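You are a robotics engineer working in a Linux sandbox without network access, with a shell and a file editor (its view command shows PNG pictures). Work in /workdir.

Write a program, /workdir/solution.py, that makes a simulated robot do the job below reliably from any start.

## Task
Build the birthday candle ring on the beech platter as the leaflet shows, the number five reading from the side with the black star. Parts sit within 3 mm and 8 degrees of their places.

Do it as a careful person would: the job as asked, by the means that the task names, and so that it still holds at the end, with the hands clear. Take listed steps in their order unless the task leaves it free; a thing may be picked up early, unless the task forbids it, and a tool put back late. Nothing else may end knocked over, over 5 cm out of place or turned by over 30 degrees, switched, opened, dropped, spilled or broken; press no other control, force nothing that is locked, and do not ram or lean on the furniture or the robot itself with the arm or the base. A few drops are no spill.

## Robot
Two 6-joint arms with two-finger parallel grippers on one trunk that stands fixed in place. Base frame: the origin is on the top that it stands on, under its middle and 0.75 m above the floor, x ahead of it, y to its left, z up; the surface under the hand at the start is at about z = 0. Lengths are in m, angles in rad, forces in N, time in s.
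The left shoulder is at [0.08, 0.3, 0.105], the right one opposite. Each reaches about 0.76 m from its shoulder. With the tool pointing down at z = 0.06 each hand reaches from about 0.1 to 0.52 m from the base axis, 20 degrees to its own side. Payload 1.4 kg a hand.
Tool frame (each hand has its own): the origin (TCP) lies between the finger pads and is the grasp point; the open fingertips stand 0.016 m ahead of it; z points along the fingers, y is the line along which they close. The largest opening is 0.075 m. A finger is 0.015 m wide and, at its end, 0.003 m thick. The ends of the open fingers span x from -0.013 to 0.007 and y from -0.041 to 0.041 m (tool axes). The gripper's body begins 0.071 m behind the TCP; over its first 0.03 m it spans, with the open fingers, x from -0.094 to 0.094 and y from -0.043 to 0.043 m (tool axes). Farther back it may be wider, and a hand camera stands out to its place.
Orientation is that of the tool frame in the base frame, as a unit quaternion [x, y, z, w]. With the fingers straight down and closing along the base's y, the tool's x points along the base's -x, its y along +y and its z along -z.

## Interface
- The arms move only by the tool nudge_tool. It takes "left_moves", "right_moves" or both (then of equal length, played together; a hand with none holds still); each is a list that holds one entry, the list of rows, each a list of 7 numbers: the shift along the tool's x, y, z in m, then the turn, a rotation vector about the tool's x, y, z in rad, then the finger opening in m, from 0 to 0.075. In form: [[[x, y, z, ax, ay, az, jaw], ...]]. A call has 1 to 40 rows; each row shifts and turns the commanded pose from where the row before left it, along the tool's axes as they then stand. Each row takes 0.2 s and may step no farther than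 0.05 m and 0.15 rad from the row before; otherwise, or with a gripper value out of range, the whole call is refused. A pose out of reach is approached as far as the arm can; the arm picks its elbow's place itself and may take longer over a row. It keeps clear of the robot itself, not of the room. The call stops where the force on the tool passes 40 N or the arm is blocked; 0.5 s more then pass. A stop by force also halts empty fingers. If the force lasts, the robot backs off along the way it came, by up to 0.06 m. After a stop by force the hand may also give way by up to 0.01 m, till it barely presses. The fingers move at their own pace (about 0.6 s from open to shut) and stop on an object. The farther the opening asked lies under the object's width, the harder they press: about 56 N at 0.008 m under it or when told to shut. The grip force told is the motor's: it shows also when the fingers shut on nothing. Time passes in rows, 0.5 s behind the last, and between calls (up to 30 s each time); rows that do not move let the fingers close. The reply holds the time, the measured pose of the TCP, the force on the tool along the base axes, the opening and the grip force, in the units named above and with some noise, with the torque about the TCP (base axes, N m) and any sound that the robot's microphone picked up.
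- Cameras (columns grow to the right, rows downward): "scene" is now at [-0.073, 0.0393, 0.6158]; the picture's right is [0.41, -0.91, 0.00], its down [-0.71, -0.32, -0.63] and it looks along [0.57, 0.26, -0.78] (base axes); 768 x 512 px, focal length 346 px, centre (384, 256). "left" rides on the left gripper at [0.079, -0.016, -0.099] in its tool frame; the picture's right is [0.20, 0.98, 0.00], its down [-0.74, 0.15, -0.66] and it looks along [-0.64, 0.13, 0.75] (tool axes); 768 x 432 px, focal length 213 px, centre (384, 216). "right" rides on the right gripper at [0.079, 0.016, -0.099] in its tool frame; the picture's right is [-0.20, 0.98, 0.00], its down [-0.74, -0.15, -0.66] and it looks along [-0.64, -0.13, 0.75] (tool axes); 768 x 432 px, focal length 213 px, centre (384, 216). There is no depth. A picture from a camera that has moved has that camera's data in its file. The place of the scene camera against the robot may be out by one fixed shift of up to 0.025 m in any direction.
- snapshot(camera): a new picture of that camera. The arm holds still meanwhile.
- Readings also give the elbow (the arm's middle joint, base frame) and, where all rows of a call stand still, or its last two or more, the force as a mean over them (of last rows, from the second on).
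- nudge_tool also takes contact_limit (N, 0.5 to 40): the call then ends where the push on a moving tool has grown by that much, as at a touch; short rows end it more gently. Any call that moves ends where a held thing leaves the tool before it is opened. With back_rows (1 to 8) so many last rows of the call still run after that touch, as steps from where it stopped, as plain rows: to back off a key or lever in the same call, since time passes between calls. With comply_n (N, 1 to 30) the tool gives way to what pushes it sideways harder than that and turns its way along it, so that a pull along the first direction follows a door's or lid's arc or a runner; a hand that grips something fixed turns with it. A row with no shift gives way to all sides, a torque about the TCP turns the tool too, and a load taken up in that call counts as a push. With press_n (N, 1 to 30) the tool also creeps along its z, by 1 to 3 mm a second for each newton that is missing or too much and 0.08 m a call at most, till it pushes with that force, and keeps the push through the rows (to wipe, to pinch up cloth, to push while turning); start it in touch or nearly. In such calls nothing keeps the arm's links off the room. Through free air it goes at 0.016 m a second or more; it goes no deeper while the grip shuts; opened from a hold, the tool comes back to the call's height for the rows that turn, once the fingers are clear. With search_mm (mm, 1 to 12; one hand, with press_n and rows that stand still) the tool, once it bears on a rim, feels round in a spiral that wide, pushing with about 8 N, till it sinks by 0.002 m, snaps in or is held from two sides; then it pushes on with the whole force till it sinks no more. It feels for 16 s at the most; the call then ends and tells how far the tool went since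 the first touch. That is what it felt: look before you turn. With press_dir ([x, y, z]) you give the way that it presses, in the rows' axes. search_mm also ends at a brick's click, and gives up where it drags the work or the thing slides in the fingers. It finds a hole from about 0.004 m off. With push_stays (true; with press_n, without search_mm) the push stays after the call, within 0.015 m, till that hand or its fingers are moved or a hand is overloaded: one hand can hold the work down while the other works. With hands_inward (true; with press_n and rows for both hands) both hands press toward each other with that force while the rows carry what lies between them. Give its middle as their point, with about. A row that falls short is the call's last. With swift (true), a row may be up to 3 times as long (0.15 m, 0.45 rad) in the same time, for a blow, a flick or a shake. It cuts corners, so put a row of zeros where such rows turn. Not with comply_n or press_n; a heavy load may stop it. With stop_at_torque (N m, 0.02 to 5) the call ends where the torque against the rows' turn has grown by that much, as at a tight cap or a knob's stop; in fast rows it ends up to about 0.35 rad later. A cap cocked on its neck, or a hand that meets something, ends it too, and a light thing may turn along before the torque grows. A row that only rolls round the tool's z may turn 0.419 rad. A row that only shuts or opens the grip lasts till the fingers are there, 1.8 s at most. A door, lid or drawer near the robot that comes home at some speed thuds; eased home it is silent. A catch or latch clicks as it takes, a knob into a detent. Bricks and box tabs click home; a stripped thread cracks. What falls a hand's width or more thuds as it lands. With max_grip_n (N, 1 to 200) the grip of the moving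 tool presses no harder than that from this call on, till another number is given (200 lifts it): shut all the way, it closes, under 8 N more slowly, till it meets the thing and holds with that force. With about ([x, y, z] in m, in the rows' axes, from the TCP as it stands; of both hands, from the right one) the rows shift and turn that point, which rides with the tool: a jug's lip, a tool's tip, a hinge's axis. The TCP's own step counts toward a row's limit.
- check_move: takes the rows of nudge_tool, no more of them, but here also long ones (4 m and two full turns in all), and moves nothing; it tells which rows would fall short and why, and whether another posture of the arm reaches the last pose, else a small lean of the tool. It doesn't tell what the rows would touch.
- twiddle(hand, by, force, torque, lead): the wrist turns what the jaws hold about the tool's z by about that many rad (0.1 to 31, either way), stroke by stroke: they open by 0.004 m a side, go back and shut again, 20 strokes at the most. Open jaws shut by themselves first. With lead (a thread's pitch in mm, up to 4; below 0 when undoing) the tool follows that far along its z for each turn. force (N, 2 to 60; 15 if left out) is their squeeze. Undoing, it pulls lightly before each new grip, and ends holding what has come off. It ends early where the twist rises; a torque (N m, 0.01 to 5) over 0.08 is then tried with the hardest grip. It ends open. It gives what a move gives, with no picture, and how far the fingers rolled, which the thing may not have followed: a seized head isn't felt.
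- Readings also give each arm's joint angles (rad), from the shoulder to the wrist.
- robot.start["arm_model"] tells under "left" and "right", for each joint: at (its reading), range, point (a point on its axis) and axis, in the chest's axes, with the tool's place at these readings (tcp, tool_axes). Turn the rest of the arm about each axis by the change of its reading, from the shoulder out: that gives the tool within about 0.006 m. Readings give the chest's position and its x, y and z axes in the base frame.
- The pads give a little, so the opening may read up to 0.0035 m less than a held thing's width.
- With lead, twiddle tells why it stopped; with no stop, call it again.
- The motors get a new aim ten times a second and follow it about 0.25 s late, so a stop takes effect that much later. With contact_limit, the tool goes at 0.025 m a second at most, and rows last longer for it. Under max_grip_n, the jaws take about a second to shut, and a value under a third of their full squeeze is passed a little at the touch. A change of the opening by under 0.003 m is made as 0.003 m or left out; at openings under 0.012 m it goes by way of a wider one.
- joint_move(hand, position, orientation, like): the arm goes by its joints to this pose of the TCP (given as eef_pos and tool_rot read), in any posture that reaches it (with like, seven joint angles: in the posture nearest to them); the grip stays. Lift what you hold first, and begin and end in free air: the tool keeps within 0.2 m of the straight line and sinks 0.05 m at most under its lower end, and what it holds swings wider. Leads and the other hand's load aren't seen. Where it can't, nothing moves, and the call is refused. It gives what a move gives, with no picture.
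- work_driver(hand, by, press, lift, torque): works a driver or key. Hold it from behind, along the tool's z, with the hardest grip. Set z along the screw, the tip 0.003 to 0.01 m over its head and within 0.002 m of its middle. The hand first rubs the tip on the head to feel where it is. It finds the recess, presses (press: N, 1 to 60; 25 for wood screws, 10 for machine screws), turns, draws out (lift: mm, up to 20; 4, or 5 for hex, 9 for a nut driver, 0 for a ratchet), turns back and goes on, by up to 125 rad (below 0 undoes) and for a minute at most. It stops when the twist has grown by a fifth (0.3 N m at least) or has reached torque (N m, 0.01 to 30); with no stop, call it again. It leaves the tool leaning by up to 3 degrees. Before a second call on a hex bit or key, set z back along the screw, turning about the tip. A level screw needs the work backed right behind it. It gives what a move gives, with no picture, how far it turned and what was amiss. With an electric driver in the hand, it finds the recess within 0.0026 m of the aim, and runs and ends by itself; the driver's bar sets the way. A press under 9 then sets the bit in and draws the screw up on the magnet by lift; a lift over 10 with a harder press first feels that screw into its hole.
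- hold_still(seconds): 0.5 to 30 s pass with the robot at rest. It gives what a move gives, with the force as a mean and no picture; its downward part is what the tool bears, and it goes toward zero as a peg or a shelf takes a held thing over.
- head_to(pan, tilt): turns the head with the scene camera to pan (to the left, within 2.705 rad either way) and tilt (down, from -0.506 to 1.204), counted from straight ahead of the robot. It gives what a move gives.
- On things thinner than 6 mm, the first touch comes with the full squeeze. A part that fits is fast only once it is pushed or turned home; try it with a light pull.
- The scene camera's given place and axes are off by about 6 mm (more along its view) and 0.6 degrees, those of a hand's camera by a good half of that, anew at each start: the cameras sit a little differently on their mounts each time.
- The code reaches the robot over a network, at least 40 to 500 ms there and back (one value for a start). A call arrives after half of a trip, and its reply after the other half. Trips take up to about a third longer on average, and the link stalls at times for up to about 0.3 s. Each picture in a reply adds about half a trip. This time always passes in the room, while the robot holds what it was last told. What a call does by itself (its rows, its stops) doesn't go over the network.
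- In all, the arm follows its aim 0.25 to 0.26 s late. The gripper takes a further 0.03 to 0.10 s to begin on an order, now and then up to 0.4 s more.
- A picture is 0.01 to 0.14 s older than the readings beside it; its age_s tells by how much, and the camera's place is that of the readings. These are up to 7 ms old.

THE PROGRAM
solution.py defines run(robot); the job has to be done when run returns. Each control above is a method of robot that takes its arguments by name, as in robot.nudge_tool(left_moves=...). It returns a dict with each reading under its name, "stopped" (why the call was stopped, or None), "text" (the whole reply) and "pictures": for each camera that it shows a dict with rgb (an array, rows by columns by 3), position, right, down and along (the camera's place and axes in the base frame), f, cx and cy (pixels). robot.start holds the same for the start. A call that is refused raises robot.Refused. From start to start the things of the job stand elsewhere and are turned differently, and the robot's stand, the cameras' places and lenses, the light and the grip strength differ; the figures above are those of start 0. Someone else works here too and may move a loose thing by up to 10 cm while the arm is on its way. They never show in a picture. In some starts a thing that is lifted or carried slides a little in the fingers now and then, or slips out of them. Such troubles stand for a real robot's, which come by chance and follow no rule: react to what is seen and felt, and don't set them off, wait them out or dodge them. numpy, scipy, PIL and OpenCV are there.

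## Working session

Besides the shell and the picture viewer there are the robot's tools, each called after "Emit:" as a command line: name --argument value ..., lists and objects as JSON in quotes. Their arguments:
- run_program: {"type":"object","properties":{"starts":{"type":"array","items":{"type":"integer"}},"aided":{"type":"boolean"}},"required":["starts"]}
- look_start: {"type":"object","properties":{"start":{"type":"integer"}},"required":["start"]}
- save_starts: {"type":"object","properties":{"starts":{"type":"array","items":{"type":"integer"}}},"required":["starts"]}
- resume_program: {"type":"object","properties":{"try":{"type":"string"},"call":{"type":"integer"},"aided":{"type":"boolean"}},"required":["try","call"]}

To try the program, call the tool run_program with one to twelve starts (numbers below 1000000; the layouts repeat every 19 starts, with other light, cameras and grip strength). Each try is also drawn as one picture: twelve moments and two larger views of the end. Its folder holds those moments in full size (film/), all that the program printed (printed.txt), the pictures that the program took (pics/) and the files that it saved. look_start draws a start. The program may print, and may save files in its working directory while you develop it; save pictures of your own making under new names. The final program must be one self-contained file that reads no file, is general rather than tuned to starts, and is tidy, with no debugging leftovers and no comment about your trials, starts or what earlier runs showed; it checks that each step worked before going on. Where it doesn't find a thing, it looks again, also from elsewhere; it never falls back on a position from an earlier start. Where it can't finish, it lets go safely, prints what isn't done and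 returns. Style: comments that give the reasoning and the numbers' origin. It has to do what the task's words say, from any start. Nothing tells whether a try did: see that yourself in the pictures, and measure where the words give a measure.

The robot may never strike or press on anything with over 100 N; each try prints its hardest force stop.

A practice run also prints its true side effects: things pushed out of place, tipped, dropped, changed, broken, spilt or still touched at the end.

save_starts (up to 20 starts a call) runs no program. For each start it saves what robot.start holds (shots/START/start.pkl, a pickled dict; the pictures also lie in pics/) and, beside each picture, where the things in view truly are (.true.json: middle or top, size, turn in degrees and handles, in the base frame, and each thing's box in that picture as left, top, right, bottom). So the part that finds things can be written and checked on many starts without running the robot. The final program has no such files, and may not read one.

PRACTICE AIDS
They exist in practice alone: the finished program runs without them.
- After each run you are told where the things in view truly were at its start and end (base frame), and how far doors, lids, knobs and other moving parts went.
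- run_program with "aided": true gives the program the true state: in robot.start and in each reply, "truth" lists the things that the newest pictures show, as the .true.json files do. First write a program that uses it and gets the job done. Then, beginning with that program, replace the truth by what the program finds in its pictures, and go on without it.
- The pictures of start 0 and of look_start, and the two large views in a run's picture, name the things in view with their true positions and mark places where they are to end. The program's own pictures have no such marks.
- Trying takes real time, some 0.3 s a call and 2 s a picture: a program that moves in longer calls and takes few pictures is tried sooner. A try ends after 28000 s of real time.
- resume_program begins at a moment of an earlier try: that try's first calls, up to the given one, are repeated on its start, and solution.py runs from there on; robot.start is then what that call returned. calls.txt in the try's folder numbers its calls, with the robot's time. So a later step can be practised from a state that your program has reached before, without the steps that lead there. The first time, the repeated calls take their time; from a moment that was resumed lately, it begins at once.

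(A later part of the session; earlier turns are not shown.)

View /workdir/runs/011_start40/film.png

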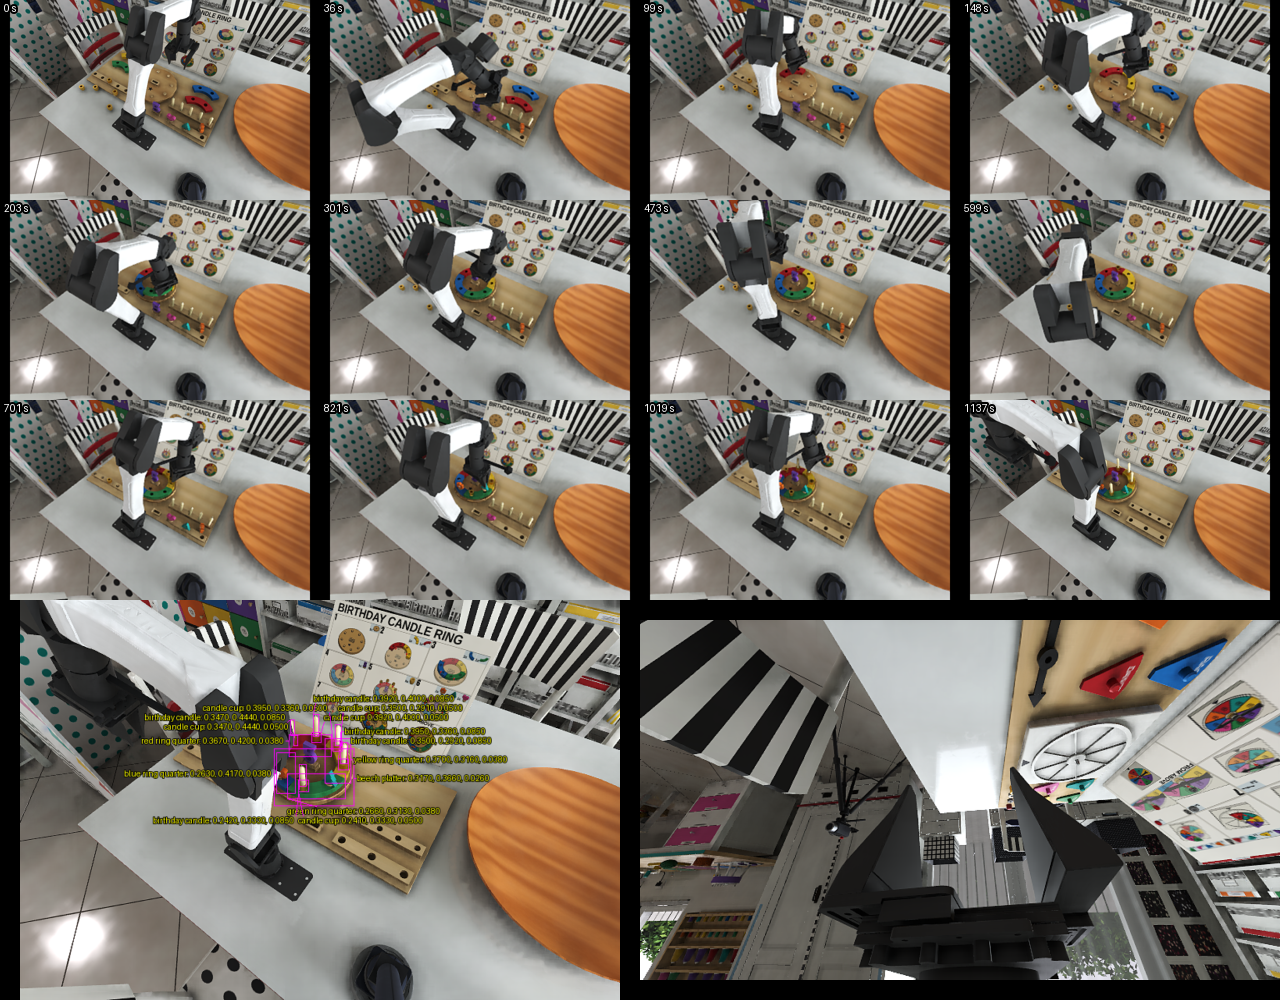

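```bash
cd /workdir; ls runs/011_start40 runs/011_start40/film; head -n 150 runs/011_start40/log.txt | cut -c1-210
```

```text
runs/011_start40:
calls.txt
film
film.png
log.txt
pics
printed.txt
solution.py
views.pkl

runs/011_start40/film:
00_0s.png
01_36s.png
02_99s.png
03_148s.png
04_203s.png
05_301s.png
06_473s.png
07_599s.png
08_701s.png
09_821s.png
10_1019s.png
11_1137s.png
   c1 t6 l rows25  tool[ 53.6 522.8 253.1] gap74.9 F[ 0.  -2.  -1.3]  
   c2 t11 r rows25  tool[  53.3 -523.5  255.1] gap74.9 F[-0.4 -0.5 -0.6]  
kit [-340.5 -355.1] -1.5363701807981585
SEARCH ['red quarter', 'yellow quarter', 'blue quarter', 'green quarter', 'five', 'cup', 'cup', 'cup', 'cup', 'cup', 'flower', 'tree', 'heart', 'candle', 'candle', 'candle', 'candle', 'candle']
   c4 t18 l rows20  tool[-119.8   50.   149.2] gap74.9 F[1.1 1.  3.4]  
  look c5 p2 sup0.58 n1390 blur1.41 trim [0. 0. 0.] [0. 0. 0.] cpu1.2 
   c6 t23 l rows13  tool[-74.8 -62.4 146.4] gap74.9 F[ 0.1 -0.1  2. ]  
  look c7 p3 sup0.59 n1001 blur1.47 trim [0. 0. 0.] [0. 0. 0.] cpu1.0 
   c8 t27 l rows12  tool[-136.  -138.1  174.7] gap74.9 F[-0.6  1.3 -2.2]  
  look c9 p4 sup0.56 n1512 blur1.36 trim [0. 0. 0.] [0. 0. 0.] cpu1.3 
   c10 t32 l rows14  tool[-186.4  112.7  146.5] gap74.9 F[-0.1 -0.8 -0.5]  
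  look c11 p5 sup0.55 n1176 blur1.38 trim [ 0.  -0.3 -0.9] [-0.1  0.1  0.1] cpu0.1 
   c12 t36 l rows15  tool[-104.4 -146.3  146.4] gap74.9 F[ 1.5 -0.2  2.9]  
  look c13 p6 sup0.55 n708 blur1.43 trim [ 0.3  0.1 -0.1] [ 0.3 -0.3  0.1] cpu0.1 
   c14 t41 l rows22  tool[-154.1   60.5  199.1] gap74.9 F[ 1.2 -0.6  0.4]  
  look c15 p7 sup0.69 n883 blur1.43 trim [ 0.1 -2.   1. ] [ 0.2 -0.5 -0.2] cpu0.1 
   c16 t45 l rows14  tool[-170.4   70.7  141.7] gap74.9 F[ 0.6 -1.6 -0.9]  
  look c17 p8 sup0.55 n1309 blur1.40 trim [ 0.3 -0.1 -0.5] [-0.1  0.1 -0.1] cpu0.1 
   c18 t50 l rows20  tool[-110.4 -239.1  147. ] gap74.9 F[-2.5  2.3 -1.5]  
  look c19 p9 sup0.61 n1178 blur1.45 trim [ 0.5 -0.4 -0.2] [-0.1 -0.1 -0. ] cpu0.1 
  look c20 p10 sup0.70 n871 blur0.94 head cpu0.1 
  found red quarter [  12.4 -235.7   19.9] tilt 0 yaw -0 sup 0.68 paint 0.85 None
  found yellow quarter [ 93.2 236.1  19.9] tilt 0 yaw -0 sup 0.72 paint 0.97 None
  found blue quarter [  92.8 -235.8   19.7] tilt 0 yaw 0 sup 0.77 paint 0.91 None
  found green quarter [ 13.4 236.   19.8] tilt 0 yaw -0 sup 0.81 paint 0.96 None
  found five [-132.1  -94.9   50. ] tilt 0 yaw 0 sup 0.65 paint 0.95 None
  found cup [-109.7  210.5   24.1] tilt 0 yaw -0 sup 0.68 paint 0.72 None
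  found cup [-177.6  245.1   13.2] tilt 0 yaw -13 sup 0.64 paint 0.90 None
  found cup [-152.   133.1   24.3] tilt 0 yaw -9 sup 0.65 paint 0.86 None
  found cup [-214.1  306.5   13.2] tilt 0 yaw -5 sup 0.71 paint 0.90 None
  found cup [-226.   102.9   13. ] tilt 0 yaw -6 sup 0.67 paint 0.68 None
  found flower [-106.  -298.8   35.9] tilt 0 yaw -66 sup 0.61 paint 0.62 None
  found tree [-132.  -242.9   36.9] tilt 0 yaw -179 sup 0.64 paint 0.79 None
  found heart [-132.  -170.3   34.4] tilt 0 yaw -0 sup 0.66 paint 0.85 None
  found candle [ -65.9 -140.4   47.4] tilt 0 yaw 0 sup 0.53 paint 0.76 None
  found candle [ -66.3 -184.3   47.3] tilt 0 yaw -1 sup 0.54 paint 0.63 None
  found candle [ -66.2 -228.3   47.3] tilt 0 yaw 0 sup 0.59 paint 0.68 None
  found candle [ -66.4 -272.    47.3] tilt 0 yaw -0 sup 0.56 paint 0.81 None
  found candle [ -66.3 -315.9   47.3] tilt 0 yaw 0 sup 0.68 paint 0.24 None
  still missing [] leaflet [200.  -67.5] cpu 24
TAKE red quarter [  12.4 -235.7   19.9] -> red quarter left cost 1.4 tooltilt 15 spot [ 0.   0.  11.5] grip [ 7.  0. 10.] cpu 28
   c21 t75 l rows23  tool[  23.3 -230.2   57.4] gap45.1 F[-1.6  0.4  2.1]  
  look c22 p11 sup0.70 n1458 blur1.42 trim [-0.2 -0.   0.8] [ 0.4 -0.2 -0.2] cpu0.3 
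  measure red quarter [-0.1  0.2  0.1] [0.  0.1 0. ] sup 0.81 0.81 0.81 0.81 0.81 0.81 0.80 0.80 n 370 at [  14.8 -235.6   11.2] tilt 0.1
   c23 t76 l rows1  tool[  21.  -232.7   55.9] gap45.1 F[ 2.7 -1.   2.1]  
   c24 t78 l rows5 {'contact_limit': 10} tool[  21.9 -233.1   33.4] gap45.1 F[ 0.2 -0.3  1.9]  
   c25 t79 l rows3 {'max_grip_n': 35} tool[  21.7 -233.1   33.1] gap34.3 F[-3.5  1.9  2.4]  
  look c26 p12 sup0.64 n1107 blur1.42 trim [0.1 0.8 0.3] [ 0.3 -0.2 -0. ] cpu0.3 
  measure_standing red quarter [ 0.6 -0.6 -0.1] [-0.2 -0.2  0.1] sup 0.77 n 391 at [  15.6 -235.6   11. ] tilt 0.4
   c27 t82 l rows5  tool[  22.9 -232.7   56. ] foot[  16.5 -235.9   33.9] gap34.3 F[ 0.4  0.  -2.4]  
PUT red quarter [53.7 53.7 27.5] rim 33.9
   c28 t85 l rows16  tool[55.8 60.9 76.5] foot[53.3 54.  54.4] gap34.3 F[ 0.3 -0.5  1.8]  
  look c29 p13 sup0.57 n1353 blur1.49 trim [-0.2  0.2  0.8] [0.  0.1 0.1] cpu0.3 
  measure_carried red quarter [-0.  -0.2 -0.3] [-0.3 -0.1 -0. ] sup 0.73 0.74 n 395 at [53.  54.2 54.8] tilt 0.5
   c30 t87 l rows1  tool[56.4 59.7 74.4] foot[53.9 52.8 52. ] gap34.3 F[ 0.   1.2 -0.3]  
   c31 t88 l rows1  tool[57.2 60.4 73.9] foot[54.6 53.7 51.4] gap34.3 F[-4.5 -1.2 -2.2]  
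   c32 t88 l rows1  tool[56.6 61.1 74.4] foot[54.1 54.4 51.9] gap34.3 F[ 4.   1.  -0.8]  
   c33 t89 l rows1  tool[55.3 61.4 75.1] foot[52.7 54.6 52.7] gap34.3 F[ 1.7  0.1 -0.4]  
   c34 t90 l rows1  tool[55.8 59.5 74.2] foot[53.2 52.7 51.8] gap34.3 F[3.7 2.2 0.5]  
   c35 t91 l rows3 {'contact_limit': 10} tool[56.3 61.  63. ] foot[53.9 54.3 40.6] gap34.3 F[-0.7  0.3  1.3]  
  look c36 p14 sup0.58 n1270 blur1.50 trim [-0.1  0.3  0.5] [-0.1  0.   0.1] cpu0.3 
  measure_carried red quarter [-0.1  0.1 -0. ] [ 0.4  0.  -0. ] sup 0.74 0.74 n 395 at [53.7 54.  40.2] tilt 0.3
   c37 t92 l rows1  tool[57.1 60.5 58.4] foot[54.5 53.8 35.9] gap34.3 F[0.3 1.  2. ]  
   c38 t93 l rows1  tool[55.7 61.2 57.8] foot[53.1 54.4 35.3] gap34.3 F[2.8 0.4 1. ]  
   c39 t94 l rows1  tool[56.3 59.5 57.2] foot[53.6 52.7 34.7] gap34.3 F[4.4 3.5 1.3]  
   c40 t95 l rows1  tool[56.1 60.5 57.8] foot[53.5 53.7 35.3] gap34.3 F[-0.2 -0.2 -2.3]  
   c41 t96 l rows1  tool[56.6 61.1 58.6] foot[54.  54.3 36.1] gap34.3 F[-0.6 -1.5 -2. ]  
   c42 t97 l rows5 {'press_n': 6} tool[56.2 60.8 51.5] foot[53.6 54.  29. ] gap34.3 F[2.6 0.4 7. ]  
   c43 t99 l rows5 {'press_n': 14} tool[56.5 60.3 50.5] foot[53.9 53.6 28. ] gap34.3 F[ 0.   1.3 13.1]  
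   c44 t100 l rows1  tool[56.3 60.8 51.3] foot[53.8 54.1 28.8] gap34.3 F[-5.3 -3.1  2.1]  
RELEASE held-home [0.  0.4 1.3] [ 0.2 -0.3 -0.1]
   c45 t101 l rows2  tool[56.9 61.  50.2] gap45.1 F[-3.  -1.8  0.1]  
   c46 t103 l rows4  tool[57.7 60.9 73.6] gap45.1 F[ 0.3  0.4 -1.8]  
  look c47 p15 sup0.54 n1638 blur1.50 trim [-0.2  0.  -0.2] [-0.1  0.   0. ] cpu0.3 
  released red quarter [('0.79', '[0.2 0.1 1.3] [ 0.5 -0.5  0.1]'), ('0.72', '[0.6 0.  0.1] [ 0.2 -0.1  0.6]')]
TAKE yellow quarter [ 93.2 236.1  19.9] -> yellow quarter left cost 1.4 tooltilt 15 spot [ 0.   0.  11.5] grip [ 7.  0. 10.] cpu 30
   c48 t110 l rows29  tool[102.5 232.7  59.3] gap45.1 F[ 0.4 -0.9  1.7]  
  look c49 p16 sup0.64 n1135 blur1.42 trim [ 1.3 -0.5 -0.9] [-0.9  0.  -0. ] cpu0.2 
  measure yellow quarter [-0.1 -0.1  0.1] [0.  0.1 0.2] sup 0.76 0.78 0.76 0.77 0.76 0.77 0.76 0.77 n 387 at [ 95.5 235.9  11.1] tilt 0.1
   c50 t111 l rows1  tool[102.1 232.   53.8] gap45.1 F[6.4 4.6 1.1]  
   c51 t112 l rows1  tool[102.4 232.9  57.1] gap45.1 F[7.4 6.7 0.8]  
   c52 t114 l rows5 {'contact_limit': 10} tool[102.2 233.9  34.7] gap45.1 F[-0.3  0.6  0.6]  
   c53 t114 l rows1  tool[102.2 233.2  32.4] gap45.1 F[0.6 1.  1.5]  
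   c54 t116 l rows3 {'max_grip_n': 35} tool[102.6 233.5  32.3] gap34.3 F[2.4 1.9 2. ]  
  look c55 p17 sup0.64 n818 blur1.42 trim [-0.1  0.2 -1.4] [-0.6  0.1  0.1] cpu0.3 
  measure_standing yellow quarter [ 0.5 -1.2 -0.7] [-0.1 -0.1 -0.9] sup 0.68 n 399 at [ 94.2 235.9  10.4] tilt 0.0
   c56 t118 l rows5  tool[100.7 234.3  52.9] foot[ 94.1 235.5  31.9] gap34.3 F[-3.6 -3.  -2.7]  
PUT yellow quarter [ 53.7 -53.7  27.5] rim 33.9
   c57 t122 l rows18  tool[ 57.7 -59.8  75.7] foot[ 53.9 -54.4  54.7] gap34.3 F[-0.7  0.9  1.3]  
  look c58 p18 sup0.59 n1247 blur1.42 trim [-0.4 -0.6  0.6] [-0.1  0.1  0. ] cpu0.3 
  measure_carried yellow quarter [ 0.2 -0.2 -0.1] [-1.1 -0.6 -0.1] sup 0.82 0.82 n 403 at [ 54.  -54.8  55.5] tilt 1.4
   c59 t124 l rows1  tool[ 56.9 -59.7  73.2] foot[ 53.1 -54.3  52.3] gap34.3 F[-1.6  0.   1.4]  
   c60 t124 l rows1  tool[ 57.8 -59.5  72.9] foot[ 53.9 -53.9  51.9] gap34.3 F[-4.9  1.1 -1.8]  
   c61 t126 l rows3 {'contact_limit': 10} tool[ 57.3 -59.4  59.9] foot[ 53.5 -53.7  38.9] gap34.3 F[0.3 0.5 1. ]  
  look c62 p19 sup0.58 n1251 blur1.42 trim [-0.4 -0.4  0.6] [-0.1  0.   0. ] cpu0.3 
  measure_carried yellow quarter [-0.1 -0.1  0.1] [-0.3 -0.2  0.1] sup 0.81 0.81 n 401 at [ 53.7 -53.7  39.2] tilt 0.4
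   c63 t127 l rows1  tool[ 57.2 -59.7  56.6] foot[ 53.2 -54.2  35.7] gap34.3 F[-0.8  0.4  0.8]  
   c64 t128 l rows1  tool[ 57.2 -59.7  56.6] foot[ 53.2 -54.2  35.7] gap34.3 F[-1.6  1.7 -0.7]  
   c65 t128 l rows1  tool[ 57.7 -59.6  56.2] foot[ 53.6 -54.1  35.4] gap34.3 F[-4.6  0.5 -0.5]  
   c66 t129 l rows1  tool[ 57.4 -59.3  56.2] foot[ 53.5 -53.8  35.4] gap34.3 F[ 4.5 -0.6  1.6]  
   c67 t130 l rows1  tool[ 57.5 -59.4  56.5] foot[ 53.6 -53.9  35.7] gap34.3 F[-2.  -0.1 -1.2]  
   c68 t132 l rows5 {'press_n': 6} tool[ 57.5 -60.   50.9] foot[ 53.5 -54.3  30.1] gap34.3 F[0.1 0.4 7.1]  
   c69 t133 l rows5 {'press_n': 14} tool[ 57.3 -59.6  50. ] foot[ 53.3 -54.   29.3] gap34.3 F[ 0.4 -0.6 13.9]  
   c70 t135 l rows5 {'press_n': 27} tool[ 56.9 -59.   46.1] foot[ 53.1 -53.3  25.3] gap34.6 F[-3.3 -0.3 25. ]  
   c71 t136 l rows1  tool[ 57.6 -58.8  48.4] foot[ 53.7 -53.2  27.6] gap34.3 F[-5.7  0.7  4.6]  
RELEASE held-home [-0.1  0.6  0.1] [ 0.2 -0.1  0.3]
   c72 t137 l rows2  tool[ 55.5 -57.3  48.8] gap45.4 F[-3.5  0.8  6.7]  
   c73 t138 l rows4  tool[ 59.4 -57.4  69.6] gap45.4 F[ 0.   0.6 -2.5]  
  look c74 p20 sup0.52 n1572 blur1.42 trim [-0.3 -0.9  0. ] [-0.1  0.2  0. ] cpu0.3 
LOSE yellow quarter [ 52.  -52.   36.4] None
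  released yellow quarter [('0.52', '[-51.9 -90.  113.1] [ -96.2 -120.1  -83.5]'), ('0.83', '[ 0.6 -0.6  2. ] [-1.3 -0.9 -0.5]')]
!! yellow quarter: the yellow quarter doesn't stand as it should
SEARCH ['yellow quarter']
   c75 t140 l rows5  tool[ 59.1 -57.8 125.1] gap45.4 F[-1.7 -0.2 -2.3]  
   c76 t143 l rows10  tool[-41.5  -2.9 150.7] gap45.4 F[2.  0.8 2.5]  
  look c77 p21 sup0.71 n1668 blur1.46 trim [-0.5 -0.1  0.1] [-0.  -0.1 -0.1] cpu0.3 
   c78 t148 l rows18  tool[  9.6 -71.1 144.9] gap45.4 F[-2.7  0.3 -2.6]  
  look c79 p22 sup0.61 n1590 blur1.45 trim [-0.   0.9  0.3] [ 0.  -0.1  0.2] cpu0.4 
   c80 t152 l rows13  tool[-70.3 -31.6 152. ] gap45.4 F[1.1 0.8 1.3]  
  look c81 p23 sup0.61 n1652 blur1.38 trim [-0.1 -0.8  0. ] [ 0.  -0.1 -0.2] cpu0.4 
  look c82 p24 sup0.75 n1186 blur0.94 head cpu0.2 
  found yellow quarter [ 52.8 -51.9  37.2] tilt 0 yaw -45 sup 0.81 paint 0.91 yellow quarter
  still missing [] leaflet [200.  -67.5] cpu 2
TAKE blue quarter [  92.8 -235.8   19.7] -> blue quarter left cost 1.5 tooltilt 15 spot [ 0.   0.  11.5] grip [ 7.  0. 10.] cpu 34
   c83 t158 l rows19  tool[ 104.3 -229.5   59.1] gap45.4 F[1.9 0.4 2.2]  
  look c84 p25 sup0.67 n939 blur1.43 trim [0.9 0.2 0.1] [ 0.2 -0.  -0.2] cpu0.3 
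  measure blue quarter [-0.3  0.1  0.3] [-0.1 -0.1 -0.3] sup 0.82 0.82 0.82 0.82 0.82 0.82 0.82 0.82 n 366 at [  94.9 -235.7   11.1] tilt 0.1
   c85 t159 l rows1  tool[ 101.3 -232.2   54.9] gap45.4 F[ 3.7 -1.3  0.4]  
   c86 t161 l rows5 {'contact_limit': 10} tool[ 104.1 -233.1   35.2] gap45.4 F[ 1.8 -0.2  1.8]  
   c87 t162 l rows1  tool[ 101.4 -232.5   30.5] gap45.4 F[2.8 0.2 0.5]  
   c88 t163 l rows3 {'max_grip_n': 35} tool[ 102.2 -232.4   30.7] gap34.3 F[-6.6  3.5 -0.8]  
  look c89 p26 sup0.64 n602 blur1.44 trim [0.4 0.  0. ] [ 0.1 -0.2 -0.2] cpu0.2 
  measure_standing blue quarter [ 0.7 -0.7  0.7] [-0.4 -0.5  0. ] sup 0.79 n 389 at [  95.5 -236.8   11.8] tilt 0.9
   c90 t165 l rows5  tool[ 101.8 -233.4   52.9] foot[  95.4 -237.5   34. ] gap34.3 F[ 0.  -0.2 -3.6]  
PUT blue quarter [-53.7  53.7  27.5] rim 33.9
   c91 t172 l rows29  tool[-62.4  54.6  72. ] foot[-55.   52.6  53.1] gap34.3 F[0.2 0.  1.3]  
  look c92 p27 sup0.67 n1532 blur1.47 trim [-0.4  0.1 -0.5] [-0.4  0.1  0.1] cpu0.3 
  measure_carried blue quarter [-0.1 -0.5  0.1] [-0.8 -0.2 -0.1] sup 0.77 0.78 n 387 at [-55.1  52.1  52.6] tilt 1.6
   c93 t173 l rows1  tool[-61.4  55.5  70.3] foot[-54.2  53.5  51.3] gap34.3 F[ 2.9  2.  -0.2]  
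   c94 t174 l rows1  tool[-61.1  55.2  70.6] foot[-53.9  53.2  51.6] gap34.3 F[ 1.2  1.3 -1.5]  
   c95 t174 l rows1  tool[-60.4  56.3  71.8] foot[-53.2  54.3  52.8] gap34.3 F[ 0.4  0.9 -2.2]  
   c96 t175 l rows1  tool[-60.2  56.3  72.3] foot[-53.   54.4  53.3] gap34.3 F[ 0.7  0.9 -2.3]  
   c97 t176 l rows1  tool[-60.5  56.1  72.2] foot[-53.3  54.1  53.2] gap34.3 F[3.3 2.  0.7]  
   c98 t177 l rows4 {'contact_limit': 10} tool[-62.5  55.4  56.6] foot[-55.5  53.3  37.6] gap34.3 F[-0.3 -0.5  2.4]  
  look c99 p28 sup0.67 n1474 blur1.46 trim [-0.2 -0.9 -0.7] [-0.2  0.1 -0. ] cpu0.3 
  measure_carried blue quarter [-0.1 -0.1  0.1] [-0.1  0.   0.1] sup 0.80 0.80 n 376 at [-55.2  53.1  37.7] tilt 0.4
   c100 t179 l rows1  tool[-61.5  54.9  54.2] foot[-54.6  52.8  35.3] gap34.3 F[ 2.2  0.  -0.1]  
   c101 t180 l rows1  tool[-60.6  55.6  54.6] foot[-53.6  53.6  35.8] gap34.3 F[-2.7 -1.4 -1.4]  
   c102 t181 l rows5 {'press_n': 6} tool[-60.3  55.2  47.9] foot[-53.3  53.3  29.1] gap34.3 F[2.4 1.9 2.3]  
   c103 t183 l rows5 {'press_n': 14} tool[-60.6  55.2  46.7] foot[-53.5  53.1  27.9] gap34.3 F[-3.6 -1.3 15.2]  
```

```bash
cd /workdir; awk '/^TAKE five/{f=1} f' runs/011_start40/log.txt | head -n 135 | cut -c1-190 | sed 's/ rows/ r/; s/contact_limit/cl/; s/measure_/m_/'
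```

```text
TAKE five [-132.1  -94.9   50. ] -> five left cost 1.5 tooltilt 0 spot [-2.   0.   8.5] grip [ 0.  0. 54.] cpu 39
   c133 t223 l r14  tool[-132.3  -92.   113.8] gap22.6 F[ 2.2 -0.9  2.9]  
  look c134 p35 sup0.64 n1536 blur1.42 trim [ 0.1 -1.1 -0.2] [-0.  -0.  -0.1] cpu0.4 
  measure five [-0.1  0.2 -0.1] [ 0.  -0.  -0.9] sup 0.64 0.64 0.63 0.64 0.64 0.64 0.64 0.63 n 188 at [-132.2  -94.7   11. ] tilt 0.1
   c135 t224 l r1  tool[-131.9  -93.4  112.5] gap22.6 F[ 2.1 -1.5  1.8]  
   c136 t226 l r8 {'cl': 10} tool[-132.7  -93.2   73.8] gap22.6 F[ 0.  -0.7  1.8]  
   c137 t228 l r3 {'max_grip_n': 35} tool[-132.3  -92.5   73.8] gap11.3 F[ 1.7 -1.6  5. ]  
  look c138 p36 sup0.64 n1322 blur1.36 trim [-0.  -0.8 -0.3] [ 0.2 -0.2  0.1] cpu0.3 
  m_standing five [ 0.8 -0.9 -0. ] [-0.6 -0.4  1.2] sup 0.56 n 190 at [-131.6  -94.6   11. ] tilt 0.7
   c139 t230 l r5  tool[-132.2  -92.3   97.6] foot[-131.4  -95.2   35.2] gap11.3 F[-1.9  2.  -4.1]  
PUT five [ 0.   0.  27.5] rim 41.0
   c140 t233 l r12  tool[ -1.1   2.2 116.3] foot[-0.6 -0.4 53.9] gap11.3 F[-0.1 -0.4  1.9]  
  look c141 p37 sup0.55 n1433 blur1.44 trim [-0.1 -0.7  0.1] [-0.4  0.  -0.2] cpu0.3 
  m_carried five [-0.5  0.3 -0.1] [0.2 0.4 0.4] sup 0.50 0.52 n 190 at [-1.5 -1.2 53.8] tilt 0.4
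   c142 t235 l r1  tool[ -0.2   1.9 114.5] foot[-0.2 -0.8 52. ] gap11.3 F[ 4.1 -0.7  1.4]  
   c143 t235 l r1  tool[ -0.1   2.3 114.9] foot[-0.1 -0.  52.4] gap11.3 F[3.7 0.  0.8]  
   c144 t236 l r2 {'cl': 10} tool[ -0.6   2.6 107.8] foot[-0.6  0.3 45.3] gap11.3 F[1.5 0.3 1.4]  
  look c145 p38 sup0.55 n1428 blur1.43 trim [-0.2 -0.3 -0.1] [-0.4  0.  -0.3] cpu0.3 
  m_carried five [ 0.  -0.1  0. ] [-0.1  0.   0.1] sup 0.57 0.57 n 197 at [-0.7  0.4 45. ] tilt 0.2
   c146 t238 l r1  tool[  0.5   3.1 105.1] foot[ 0.9  0.6 42.7] gap11.3 F[3.8 0.7 0.6]  
   c147 t238 l r1  tool[  0.4   2.3 105.4] foot[ 0.9 -0.1 42.9] gap11.3 F[3.4 0.9 1.1]  
   c148 t239 l r1  tool[ -0.4   2.3 105.4] foot[-0.2 -0.  42.9] gap11.3 F[-2.7 -0.2 -2.2]  
   c149 t241 l r7 {'press_n': 6} tool[ -0.7   2.9 102.8] foot[-0.4  0.8 40.3] gap11.3 F[ 1.2 -0.4  9.5]  
  look c150 p39 sup0.55 n1422 blur1.42 trim [-0.   0.1  0.5] [-0.3 -0.1 -0.2] cpu0.3 
  m_standing five [ 0.2 -0.7 -0. ] [-0.8  0.2  2.2] sup 0.60 n 193 at [-0.1  1.  41. ] tilt 0.3
   c151 t242 l r1  tool[ -0.2   3.3 103.7] foot[ 0.2  0.6 41.2] gap11.3 F[-4.2 -0.4  1.6]  
   c152 t243 l r1  tool[ -0.3   2.  105.4] foot[ 0.  -0.5 42.9] gap11.3 F[3.4 0.6 0.4]  
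  look c153 p40 sup0.55 n1415 blur1.44 trim [-0.3  0.6 -0.4] [-0.3  0.1 -0. ] cpu0.3 
  m_carried five [ 0.  0. -0.] [ 0.  -0.1  0.2] sup 0.58 0.59 n 183 at [-0.3  0.3 42.2] tilt 0.2
   c154 t245 l r1  tool[  0.1   2.5 105.7] foot[ 0.6  0.1 43.2] gap11.3 F[4.2 0.6 1. ]  
   c155 t245 l r1  tool[ -0.    1.5 105.5] foot[ 0.4 -0.7 43. ] gap11.3 F[1.6 0.1 1.2]  
   c156 t246 l r1  tool[ -1.8   2.4 106. ] foot[-1.5  0.2 43.5] gap11.3 F[ 4.  -0.3  0.9]  
   c157 t247 l r1  tool[ -1.4   2.  105.7] foot[-0.8 -0.3 43.2] gap11.3 F[-1.5  0.9  1. ]  
   c158 t248 l r1  tool[ -0.7   2.  105.1] foot[-0.2 -0.1 42.6] gap11.3 F[-3.2  0.6 -2.1]  
   c159 t250 l r7 {'press_n': 6} tool[ -0.1   3.1 102.6] foot[ 0.7  1.5 40.1] gap11.3 F[1.  0.2 9.6]  
  look c160 p41 sup0.55 n1402 blur1.44 trim [-0.1 -0.2  0.9] [-0.   0.1  0. ] cpu0.3 
  m_standing five [0.1 0.1 0.1] [-0.4  0.1  2.1] sup 0.47 n 179 at [ 0.6  1.2 41.1] tilt 0.4
   c161 t251 l r1  tool[  0.2   2.4 104.4] foot[ 1.1  1.2 41.9] gap11.3 F[-3.8  0.3 -0.1]  
   c162 t252 l r1  tool[ -0.5   1.6 106. ] foot[-0.  -0.1 43.6] gap11.3 F[ 1.5 -1.3 -1.1]  
  look c163 p42 sup0.56 n1430 blur1.42 trim [-0.1 -0.7 -0.1] [-0.2  0.1 -0.2] cpu0.3 
  m_carried five [-0.4 -1.5  0.2] [-1.3  0.6 -0.2] sup 0.63 0.52 n 168 at [-0.2 -1.9 42.6] tilt 1.5
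   c164 t253 l r1  tool[ -0.9   0.2 105.7] foot[-0.5 -2.3 43.3] gap11.3 F[3.1 1.4 1.6]  
   c165 t254 l r1  tool[ -1.7   1.7 104.5] foot[-0.7 -0.1 42.2] gap11.3 F[4.3 0.7 2.1]  
   c166 t255 l r1  tool[ -0.7   2.5 105.3] foot[ 0.5  0.6 43. ] gap11.3 F[-3.8 -0.7 -1.8]  
   c167 t256 l r1  tool[ -0.6   2.2 105.7] foot[ 0.5  0.3 43.4] gap11.3 F[ 3.  -0.5  0.8]  
   c168 t257 l r1  tool[ -0.6   2.2 105.6] foot[ 0.5  0.3 43.3] gap11.3 F[2.7 0.7 0.1]  
   c169 t259 l r7 {'press_n': 6} tool[ -2.3   2.2 102.8] foot[-1.   0.5 40.5] gap11.3 F[ 1.3 -1.7  9.9]  
  look c170 p43 sup0.56 n1412 blur1.45 trim [ 0.1 -1.   0.8] [-0.   0.1 -0.1] cpu0.2 
  m_standing five [ 0.2 -1.2  0. ] [-0.7 -0.1 -0.2] sup 0.60 n 177 at [-0.8 -0.5 41. ] tilt 0.4
   c171 t276 l r5 {'press_n': 14, 'search_mm': 3} tool[ -3.3   0.4 103.2] foot[-0.3  1.1 40.4] gap11.3 F[ 3.  -0.8  9.5]  
    
   c172 t277 l r1  tool[ -5.1  -3.8 103.7] foot[-2.6 -4.3 40.9] gap11.3 F[-3.2  1.4  0.3]  
   c173 t277 l r1  tool[ -4.9  -1.5 104.5] foot[-4.8 -5.8 41.8] gap11.3 F[-3.1 -0.2 -2.3]  
  look c174 p44 sup0.56 n1441 blur1.44 trim [ 0.1 -0.7  0.2] [-0.2 -0.1 -0.3] cpu0.3 
  m_carried five [-0.3 -2.9  1.1] [-3.4  0.1  0.2] sup 0.41 0.55 n 170 at [-5.2 -8.1 42.3] tilt 5.5
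   c175 t279 l r2  tool[ -1.9  -1.4 105.4] foot[-1.7 -3.7 43.4] gap11.3 F[0.1 0.8 1.5]  
   c176 t280 l r1  tool[ -0.7   1.8 104.4] foot[ 0.3  0.5 42.4] gap11.3 F[3.8 0.1 1.3]  
   c177 t280 l r1  tool[ -0.9   1.7 104.7] foot[-0.1  0.3 42.7] gap11.3 F[-2.  -0.5 -2.7]  
   c178 t281 l r1  tool[ -0.9   1.8 104.7] foot[-0.1  0.4 42.7] gap11.3 F[-1.5 -1.  -2.6]  
   c179 t282 l r1  tool[ -0.8   1.7 104.9] foot[ 0.   0.3 42.9] gap11.3 F[-0.9  0.  -2.3]  
   c180 t284 l r7 {'press_n': 6} tool[ -0.8   3.5 102.3] foot[ 0.3  2.6 40.3] gap11.3 F[ 2.3 -2.7 13.9]  
  look c181 p45 sup0.58 n1423 blur1.47 trim [ 0.3 -1.3  1.1] [ 0.   0.1 -0.1] cpu0.3 
  m_standing five [ 0.1 -2.3  0. ] [-2.1  0.1 -0.2] sup 0.53 n 162 at [ 0.1  0.1 41. ] tilt 1.2
   c182 t301 l r5 {'press_n': 14, 'search_mm': 3} tool[ -1.8   0.8 102.1] foot[ 0.8  1.4 40. ] gap11.3 F[ 2.6 -1.7 11.6]  
    
   c183 t302 l r1  tool[ -3.1  -1.1 103.2] foot[-0.9 -1.6 41. ] gap11.3 F[-3.   0.8  1. ]  
   c184 t303 l r1  tool[ -3.5  -3.3 104.1] foot[-3.  -6.7 41.9] gap11.3 F[-2.5 -0.2 -0.8]  
  look c185 p46 sup0.57 n1455 blur1.47 trim [ 0.1 -0.5  0.5] [ 0.1 -0.  -0.1] cpu0.3 
  m_carried five [-0.4 -3.5  0.3] [-3.5  0.4 -0.3] sup 0.38 0.51 n 161 at [-3.2 -9.  41.6] tilt 5.2
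   c186 t304 l r2  tool[ -4.1  -2.9 103.6] foot[-4.1 -5.8 41.5] gap11.3 F[-1.7  1.4  0.4]  
   c187 t305 l r1  tool[ -0.3   1.7 104.4] foot[ 0.7  0.4 42.2] gap11.3 F[-2.9  0.7 -2.2]  
   c188 t306 l r1  tool[  0.1   0.7 104.7] foot[ 1.2 -0.5 42.6] gap11.3 F[ 3.1  0.6 -0.3]  
   c189 t307 l r1  tool[ -0.5   0.8 105. ] foot[ 0.6 -0.5 42.8] gap11.3 F[3.3 0.8 0.6]  
   c190 t308 l r1  tool[ -1.8   1.4 105.3] foot[-0.8  0.1 43.1] gap11.3 F[ 1.6  0.2 -0.5]  
   c191 t310 l r7 {'press_n': 6} tool[ -3.    2.1 102.4] foot[-1.9  1.5 40.2] gap11.3 F[ 2.8 -3.4 12.8]  
  look c192 p47 sup0.58 n1487 blur1.49 trim [-0.  -1.7  0.9] [-0.   0.  -0.1] cpu0.4 
  m_standing five [ 0.8 -0.6  0. ] [-0.9 -0.9  1.4] sup 0.52 n 148 at [-1.4 -0.1 41. ] tilt 0.9
   c193 t327 l r5 {'press_n': 14, 'search_mm': 3} tool[ -2.6  -3.  101.4] foot[ 0.3  0.3 39.9] gap11.3 F[-0.4  1.6 10.9]  
    
   c194 t328 l r1  tool[ -3.3  -4.5 102.1] foot[-0.9 -2.1 40.6] gap11.3 F[0.  1.  1.9]  
   c195 t329 l r1  tool[ -2.1  -2.6 103.2] foot[-1.4 -5.  41.7] gap11.3 F[0.  0.4 0.6]  
  look c196 p48 sup0.60 n1492 blur1.49 trim [-0.2  0.2  0.9] [ 0.3 -0.   0.1] cpu0.3 
  m_carried five [-0.4 -0.7  0.1] [-0.6  0.5  0.1] sup 0.33 0.41 n 132 at [-2.1 -3.1 41.5] tilt 1.6
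   c197 t330 l r1  tool[ -2.1  -2.5 103.5] foot[-1.8 -5.3 42. ] gap11.3 F[3.3 0.5 3.3]  
   c198 t331 l r1  tool[ -2.1  -1.7 103.6] foot[-1.7 -3.9 42.1] gap11.3 F[ 3.3 -1.6  5.7]  
   c199 t332 l r1  tool[ -0.5  -0.  103.7] foot[ 0.5 -1.6 42.2] gap11.3 F[-0.8  0.   0.6]  
   c200 t332 l r1  tool[ -0.5   1.  103.8] foot[ 0.5  0.1 42.3] gap11.3 F[2.2 0.4 1.5]  
   c201 t333 l r1  tool[ -0.5   1.  103.7] foot[ 0.5  0.1 42.2] gap11.3 F[1.1 0.1 0.7]  
   c202 t335 l r7 {'press_n': 6} tool[ -1.4   2.3 102.3] foot[-0.2  2.2 40.8] gap11.3 F[ 1.1 -3.5 12.6]  
  look c203 p49 sup0.62 n1532 blur1.49 trim [-0.3 -2.1  0.9] [-0.  -0.  -0.2] cpu0.2 
  m_standing five [ 1.3 -1.3  0.1] [-2.  -0.6  4.1] sup 0.46 n 140 at [ 0.9 -1.4 41.1] tilt 1.7
   c204 t352 l r5 {'press_n': 14, 'search_mm': 3} tool[-1.  -2.8 99.6] foot[ 3.1 -0.2 38.5] gap11.3 F[-0.4  3.   8.6]  
    
   c205 t353 l r1  tool[ -1.   -5.2 100.3] foot[ 2.7 -3.9 39.1] gap11.3 F[-2.6  1.7  1.6]  
   c206 t354 l r2  tool[ -0.7  -5.8 101.6] foot[ 1.3 -8.3 40.3] gap11.3 F[ 1.9 -1.  -0.5]  
!! five: the five doesn't go in
   c207 t355 l r1  tool[ -4.9  -7.1 109.5] foot[ -4.2 -10.3  48.2] gap11.3 F[ 0.4 -0.8 -2.6]  
PUT rack [-132.  -95.   11.] rim 24.0
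   c208 t356 l r1  tool[ -5.   -6.4 119.6] foot[-4.2 -9.7 58.4] gap11.3 F[-1.1 -1.  -3.1]  
PUT rack [-132.  -95.   11.] rim 24.0
   c209 t363 l r30 {'press_n': 6} tool[ -6.   -5.7 102.6] foot[-5.5 -8.7 41.3] gap11.3 F[-1.1 -1.7  7.9]  
   c210 t363 l r1  tool[ -5.9  -5.6 102.9] foot[-5.4 -8.6 41.6] gap11.3 F[-4.  -0.8  2.5]  
LOSE five [-4.7 -6.9 80.5] None
   c211 t365 l r2  tool[ -6.2  -6.1 102.6] gap22.3 F[ 0.8 -0.5  1.3]  
SEARCH ['five']
   c212 t366 l r3  tool[ -5.5  -3.9 121.8] gap22.3 F[-0.3 -0.3 -2.6]  
   c213 t370 l r16  tool[-65.1 -62.1 141.7] gap22.3 F[ 1.8 -0.5  1.5]  
  look c214 p50 sup0.59 n2075 blur1.46 trim [-0.3 -0.5 -0.6] [ 0.  -0.3 -0. ] cpu0.3 
   c215 t373 l r11  tool[-143.4  -27.7  163.5] gap22.3 F[-1.2  1.1 -2. ]  
  look c216 p51 sup0.59 n2481 blur1.44 trim [-0.3 -0.4  1. ] [ 0.2 -0.6  0.1] cpu0.4 
   c217 t376 l r10  tool[-55.3 -65.1 157.1] gap22.3 F[-0.9  1.  -1.1]  
  look c218 p52 sup0.60 n1906 blur1.48 trim [-0.3  0.9 -0.9] [-0.1 -0.2  0.3] cpu0.4 
  look c219 p53 sup0.74 n1296 blur0.94 head cpu0.2 
  found five [ 15.7 -58.4  51. ] tilt 69 yaw -74 sup 0.63 paint 0.95 None
  still missing [] leaflet [200.  -67.5] cpu 6
TAKE five [ 15.7 -58.4  51. ] -> five left cost 4.8 tooltilt 25 spot [-2.   0.   8.5] grip [ 0.  -0.6 73. ] cpu 52
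   c220 t386 l r18  tool[ 16.4 -93.1  96.9] gap41.3 F[ 0.  -0.1  1.4]  
  look c221 p54 sup0.61 n2050 blur1.47 trim [ 0.9 -2.4 -0.8] [ 0.3  0.1 -0.2] cpu0.4 
  measure five [-0.9 -0.5  1.8] [-1.5 -0.3  0.4] sup 0.66 0.67 0.33 0.33 0.66 0.67 0.32 0.34 n 339 at [ 10.8 -22.7  39.2] tilt 67.9
   c222 t388 l r1  tool[ 17.5 -91.2  99.5] gap41.3 F[-0.1 -1.2 -1.4]  
   c223 t390 l r5 {'cl': 10} tool[ 17.3 -91.6  77.8] gap41.3 F[-3.5  2.2  0.3]  
   c224 t390 l r1  tool[ 17.7 -91.6  75.3] gap41.3 F[-0.5 -0.7  1.5]  
   c225 t392 l r3 {'max_grip_n': 35} tool[ 18.7 -91.8  74.3] gap30.5 F[-1.2 -0.8  0.5]  
  look c226 p55 sup0.56 n1971 blur1.47 trim [ 0.5 -2.2 -0.6] [ 0.2  0.  -0.2] cpu0.3 
  m_standing five [-0.8 -0.2  0. ] [0.  0.2 0.4] sup 0.54 n 481 at [ 10.8 -22.6  39.2] tilt 67.9
   c227 t394 l r5  tool[ 18.3 -92.1  97.5] foot[ 10.6 -23.2  62.1] gap30.5 F[ 0.1 -1.  -2.5]  
PUT five [ 0.   0.  27.5] rim 41.0
   c228 t400 l r25  tool[ -8.5   0.4 130.4] foot[-2.6  0.9 52.8] gap30.5 F[2.  0.7 2.7]  
  look c229 p56 sup0.59 n995 blur1.44 trim [-1.3  0.1 -0.4] [-0.1 -0.6 -0. ] cpu0.2 
  m_carried five [-0.5  0.2  0.2] [ 0.1  0.5 -0.4] sup 0.55 0.60 n 473 at [-3.5  1.2 52.5] tilt 0.5
   c230 t401 l r1  tool[ -6.9  -0.9 128.9] foot[-0.2 -1.  51.5] gap30.5 F[-1.3  0.5  0.8]  
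   c231 t402 l r1  tool[ -6.9  -0.8 129.1] foot[-0.2 -0.8 51.7] gap30.5 F[-1.8  1.1 -2.2]  
   c232 t402 l r1  tool[ -6.4  -0.8 131. ] foot[ 0.8 -0.6 53.6] gap30.5 F[0.4 2.6 1. ]  
   c233 t403 l r1  tool[ -6.9  -0.4 129.4] foot[ 0.   0.3 52.1] gap30.5 F[0.8 1.8 2.6]  
   c234 t404 l r2 {'cl': 10} tool[ -7.1  -0.4 122.1] foot[-0.8  0.1 44.7] gap30.5 F[2.5 1.5 1.4]  
```

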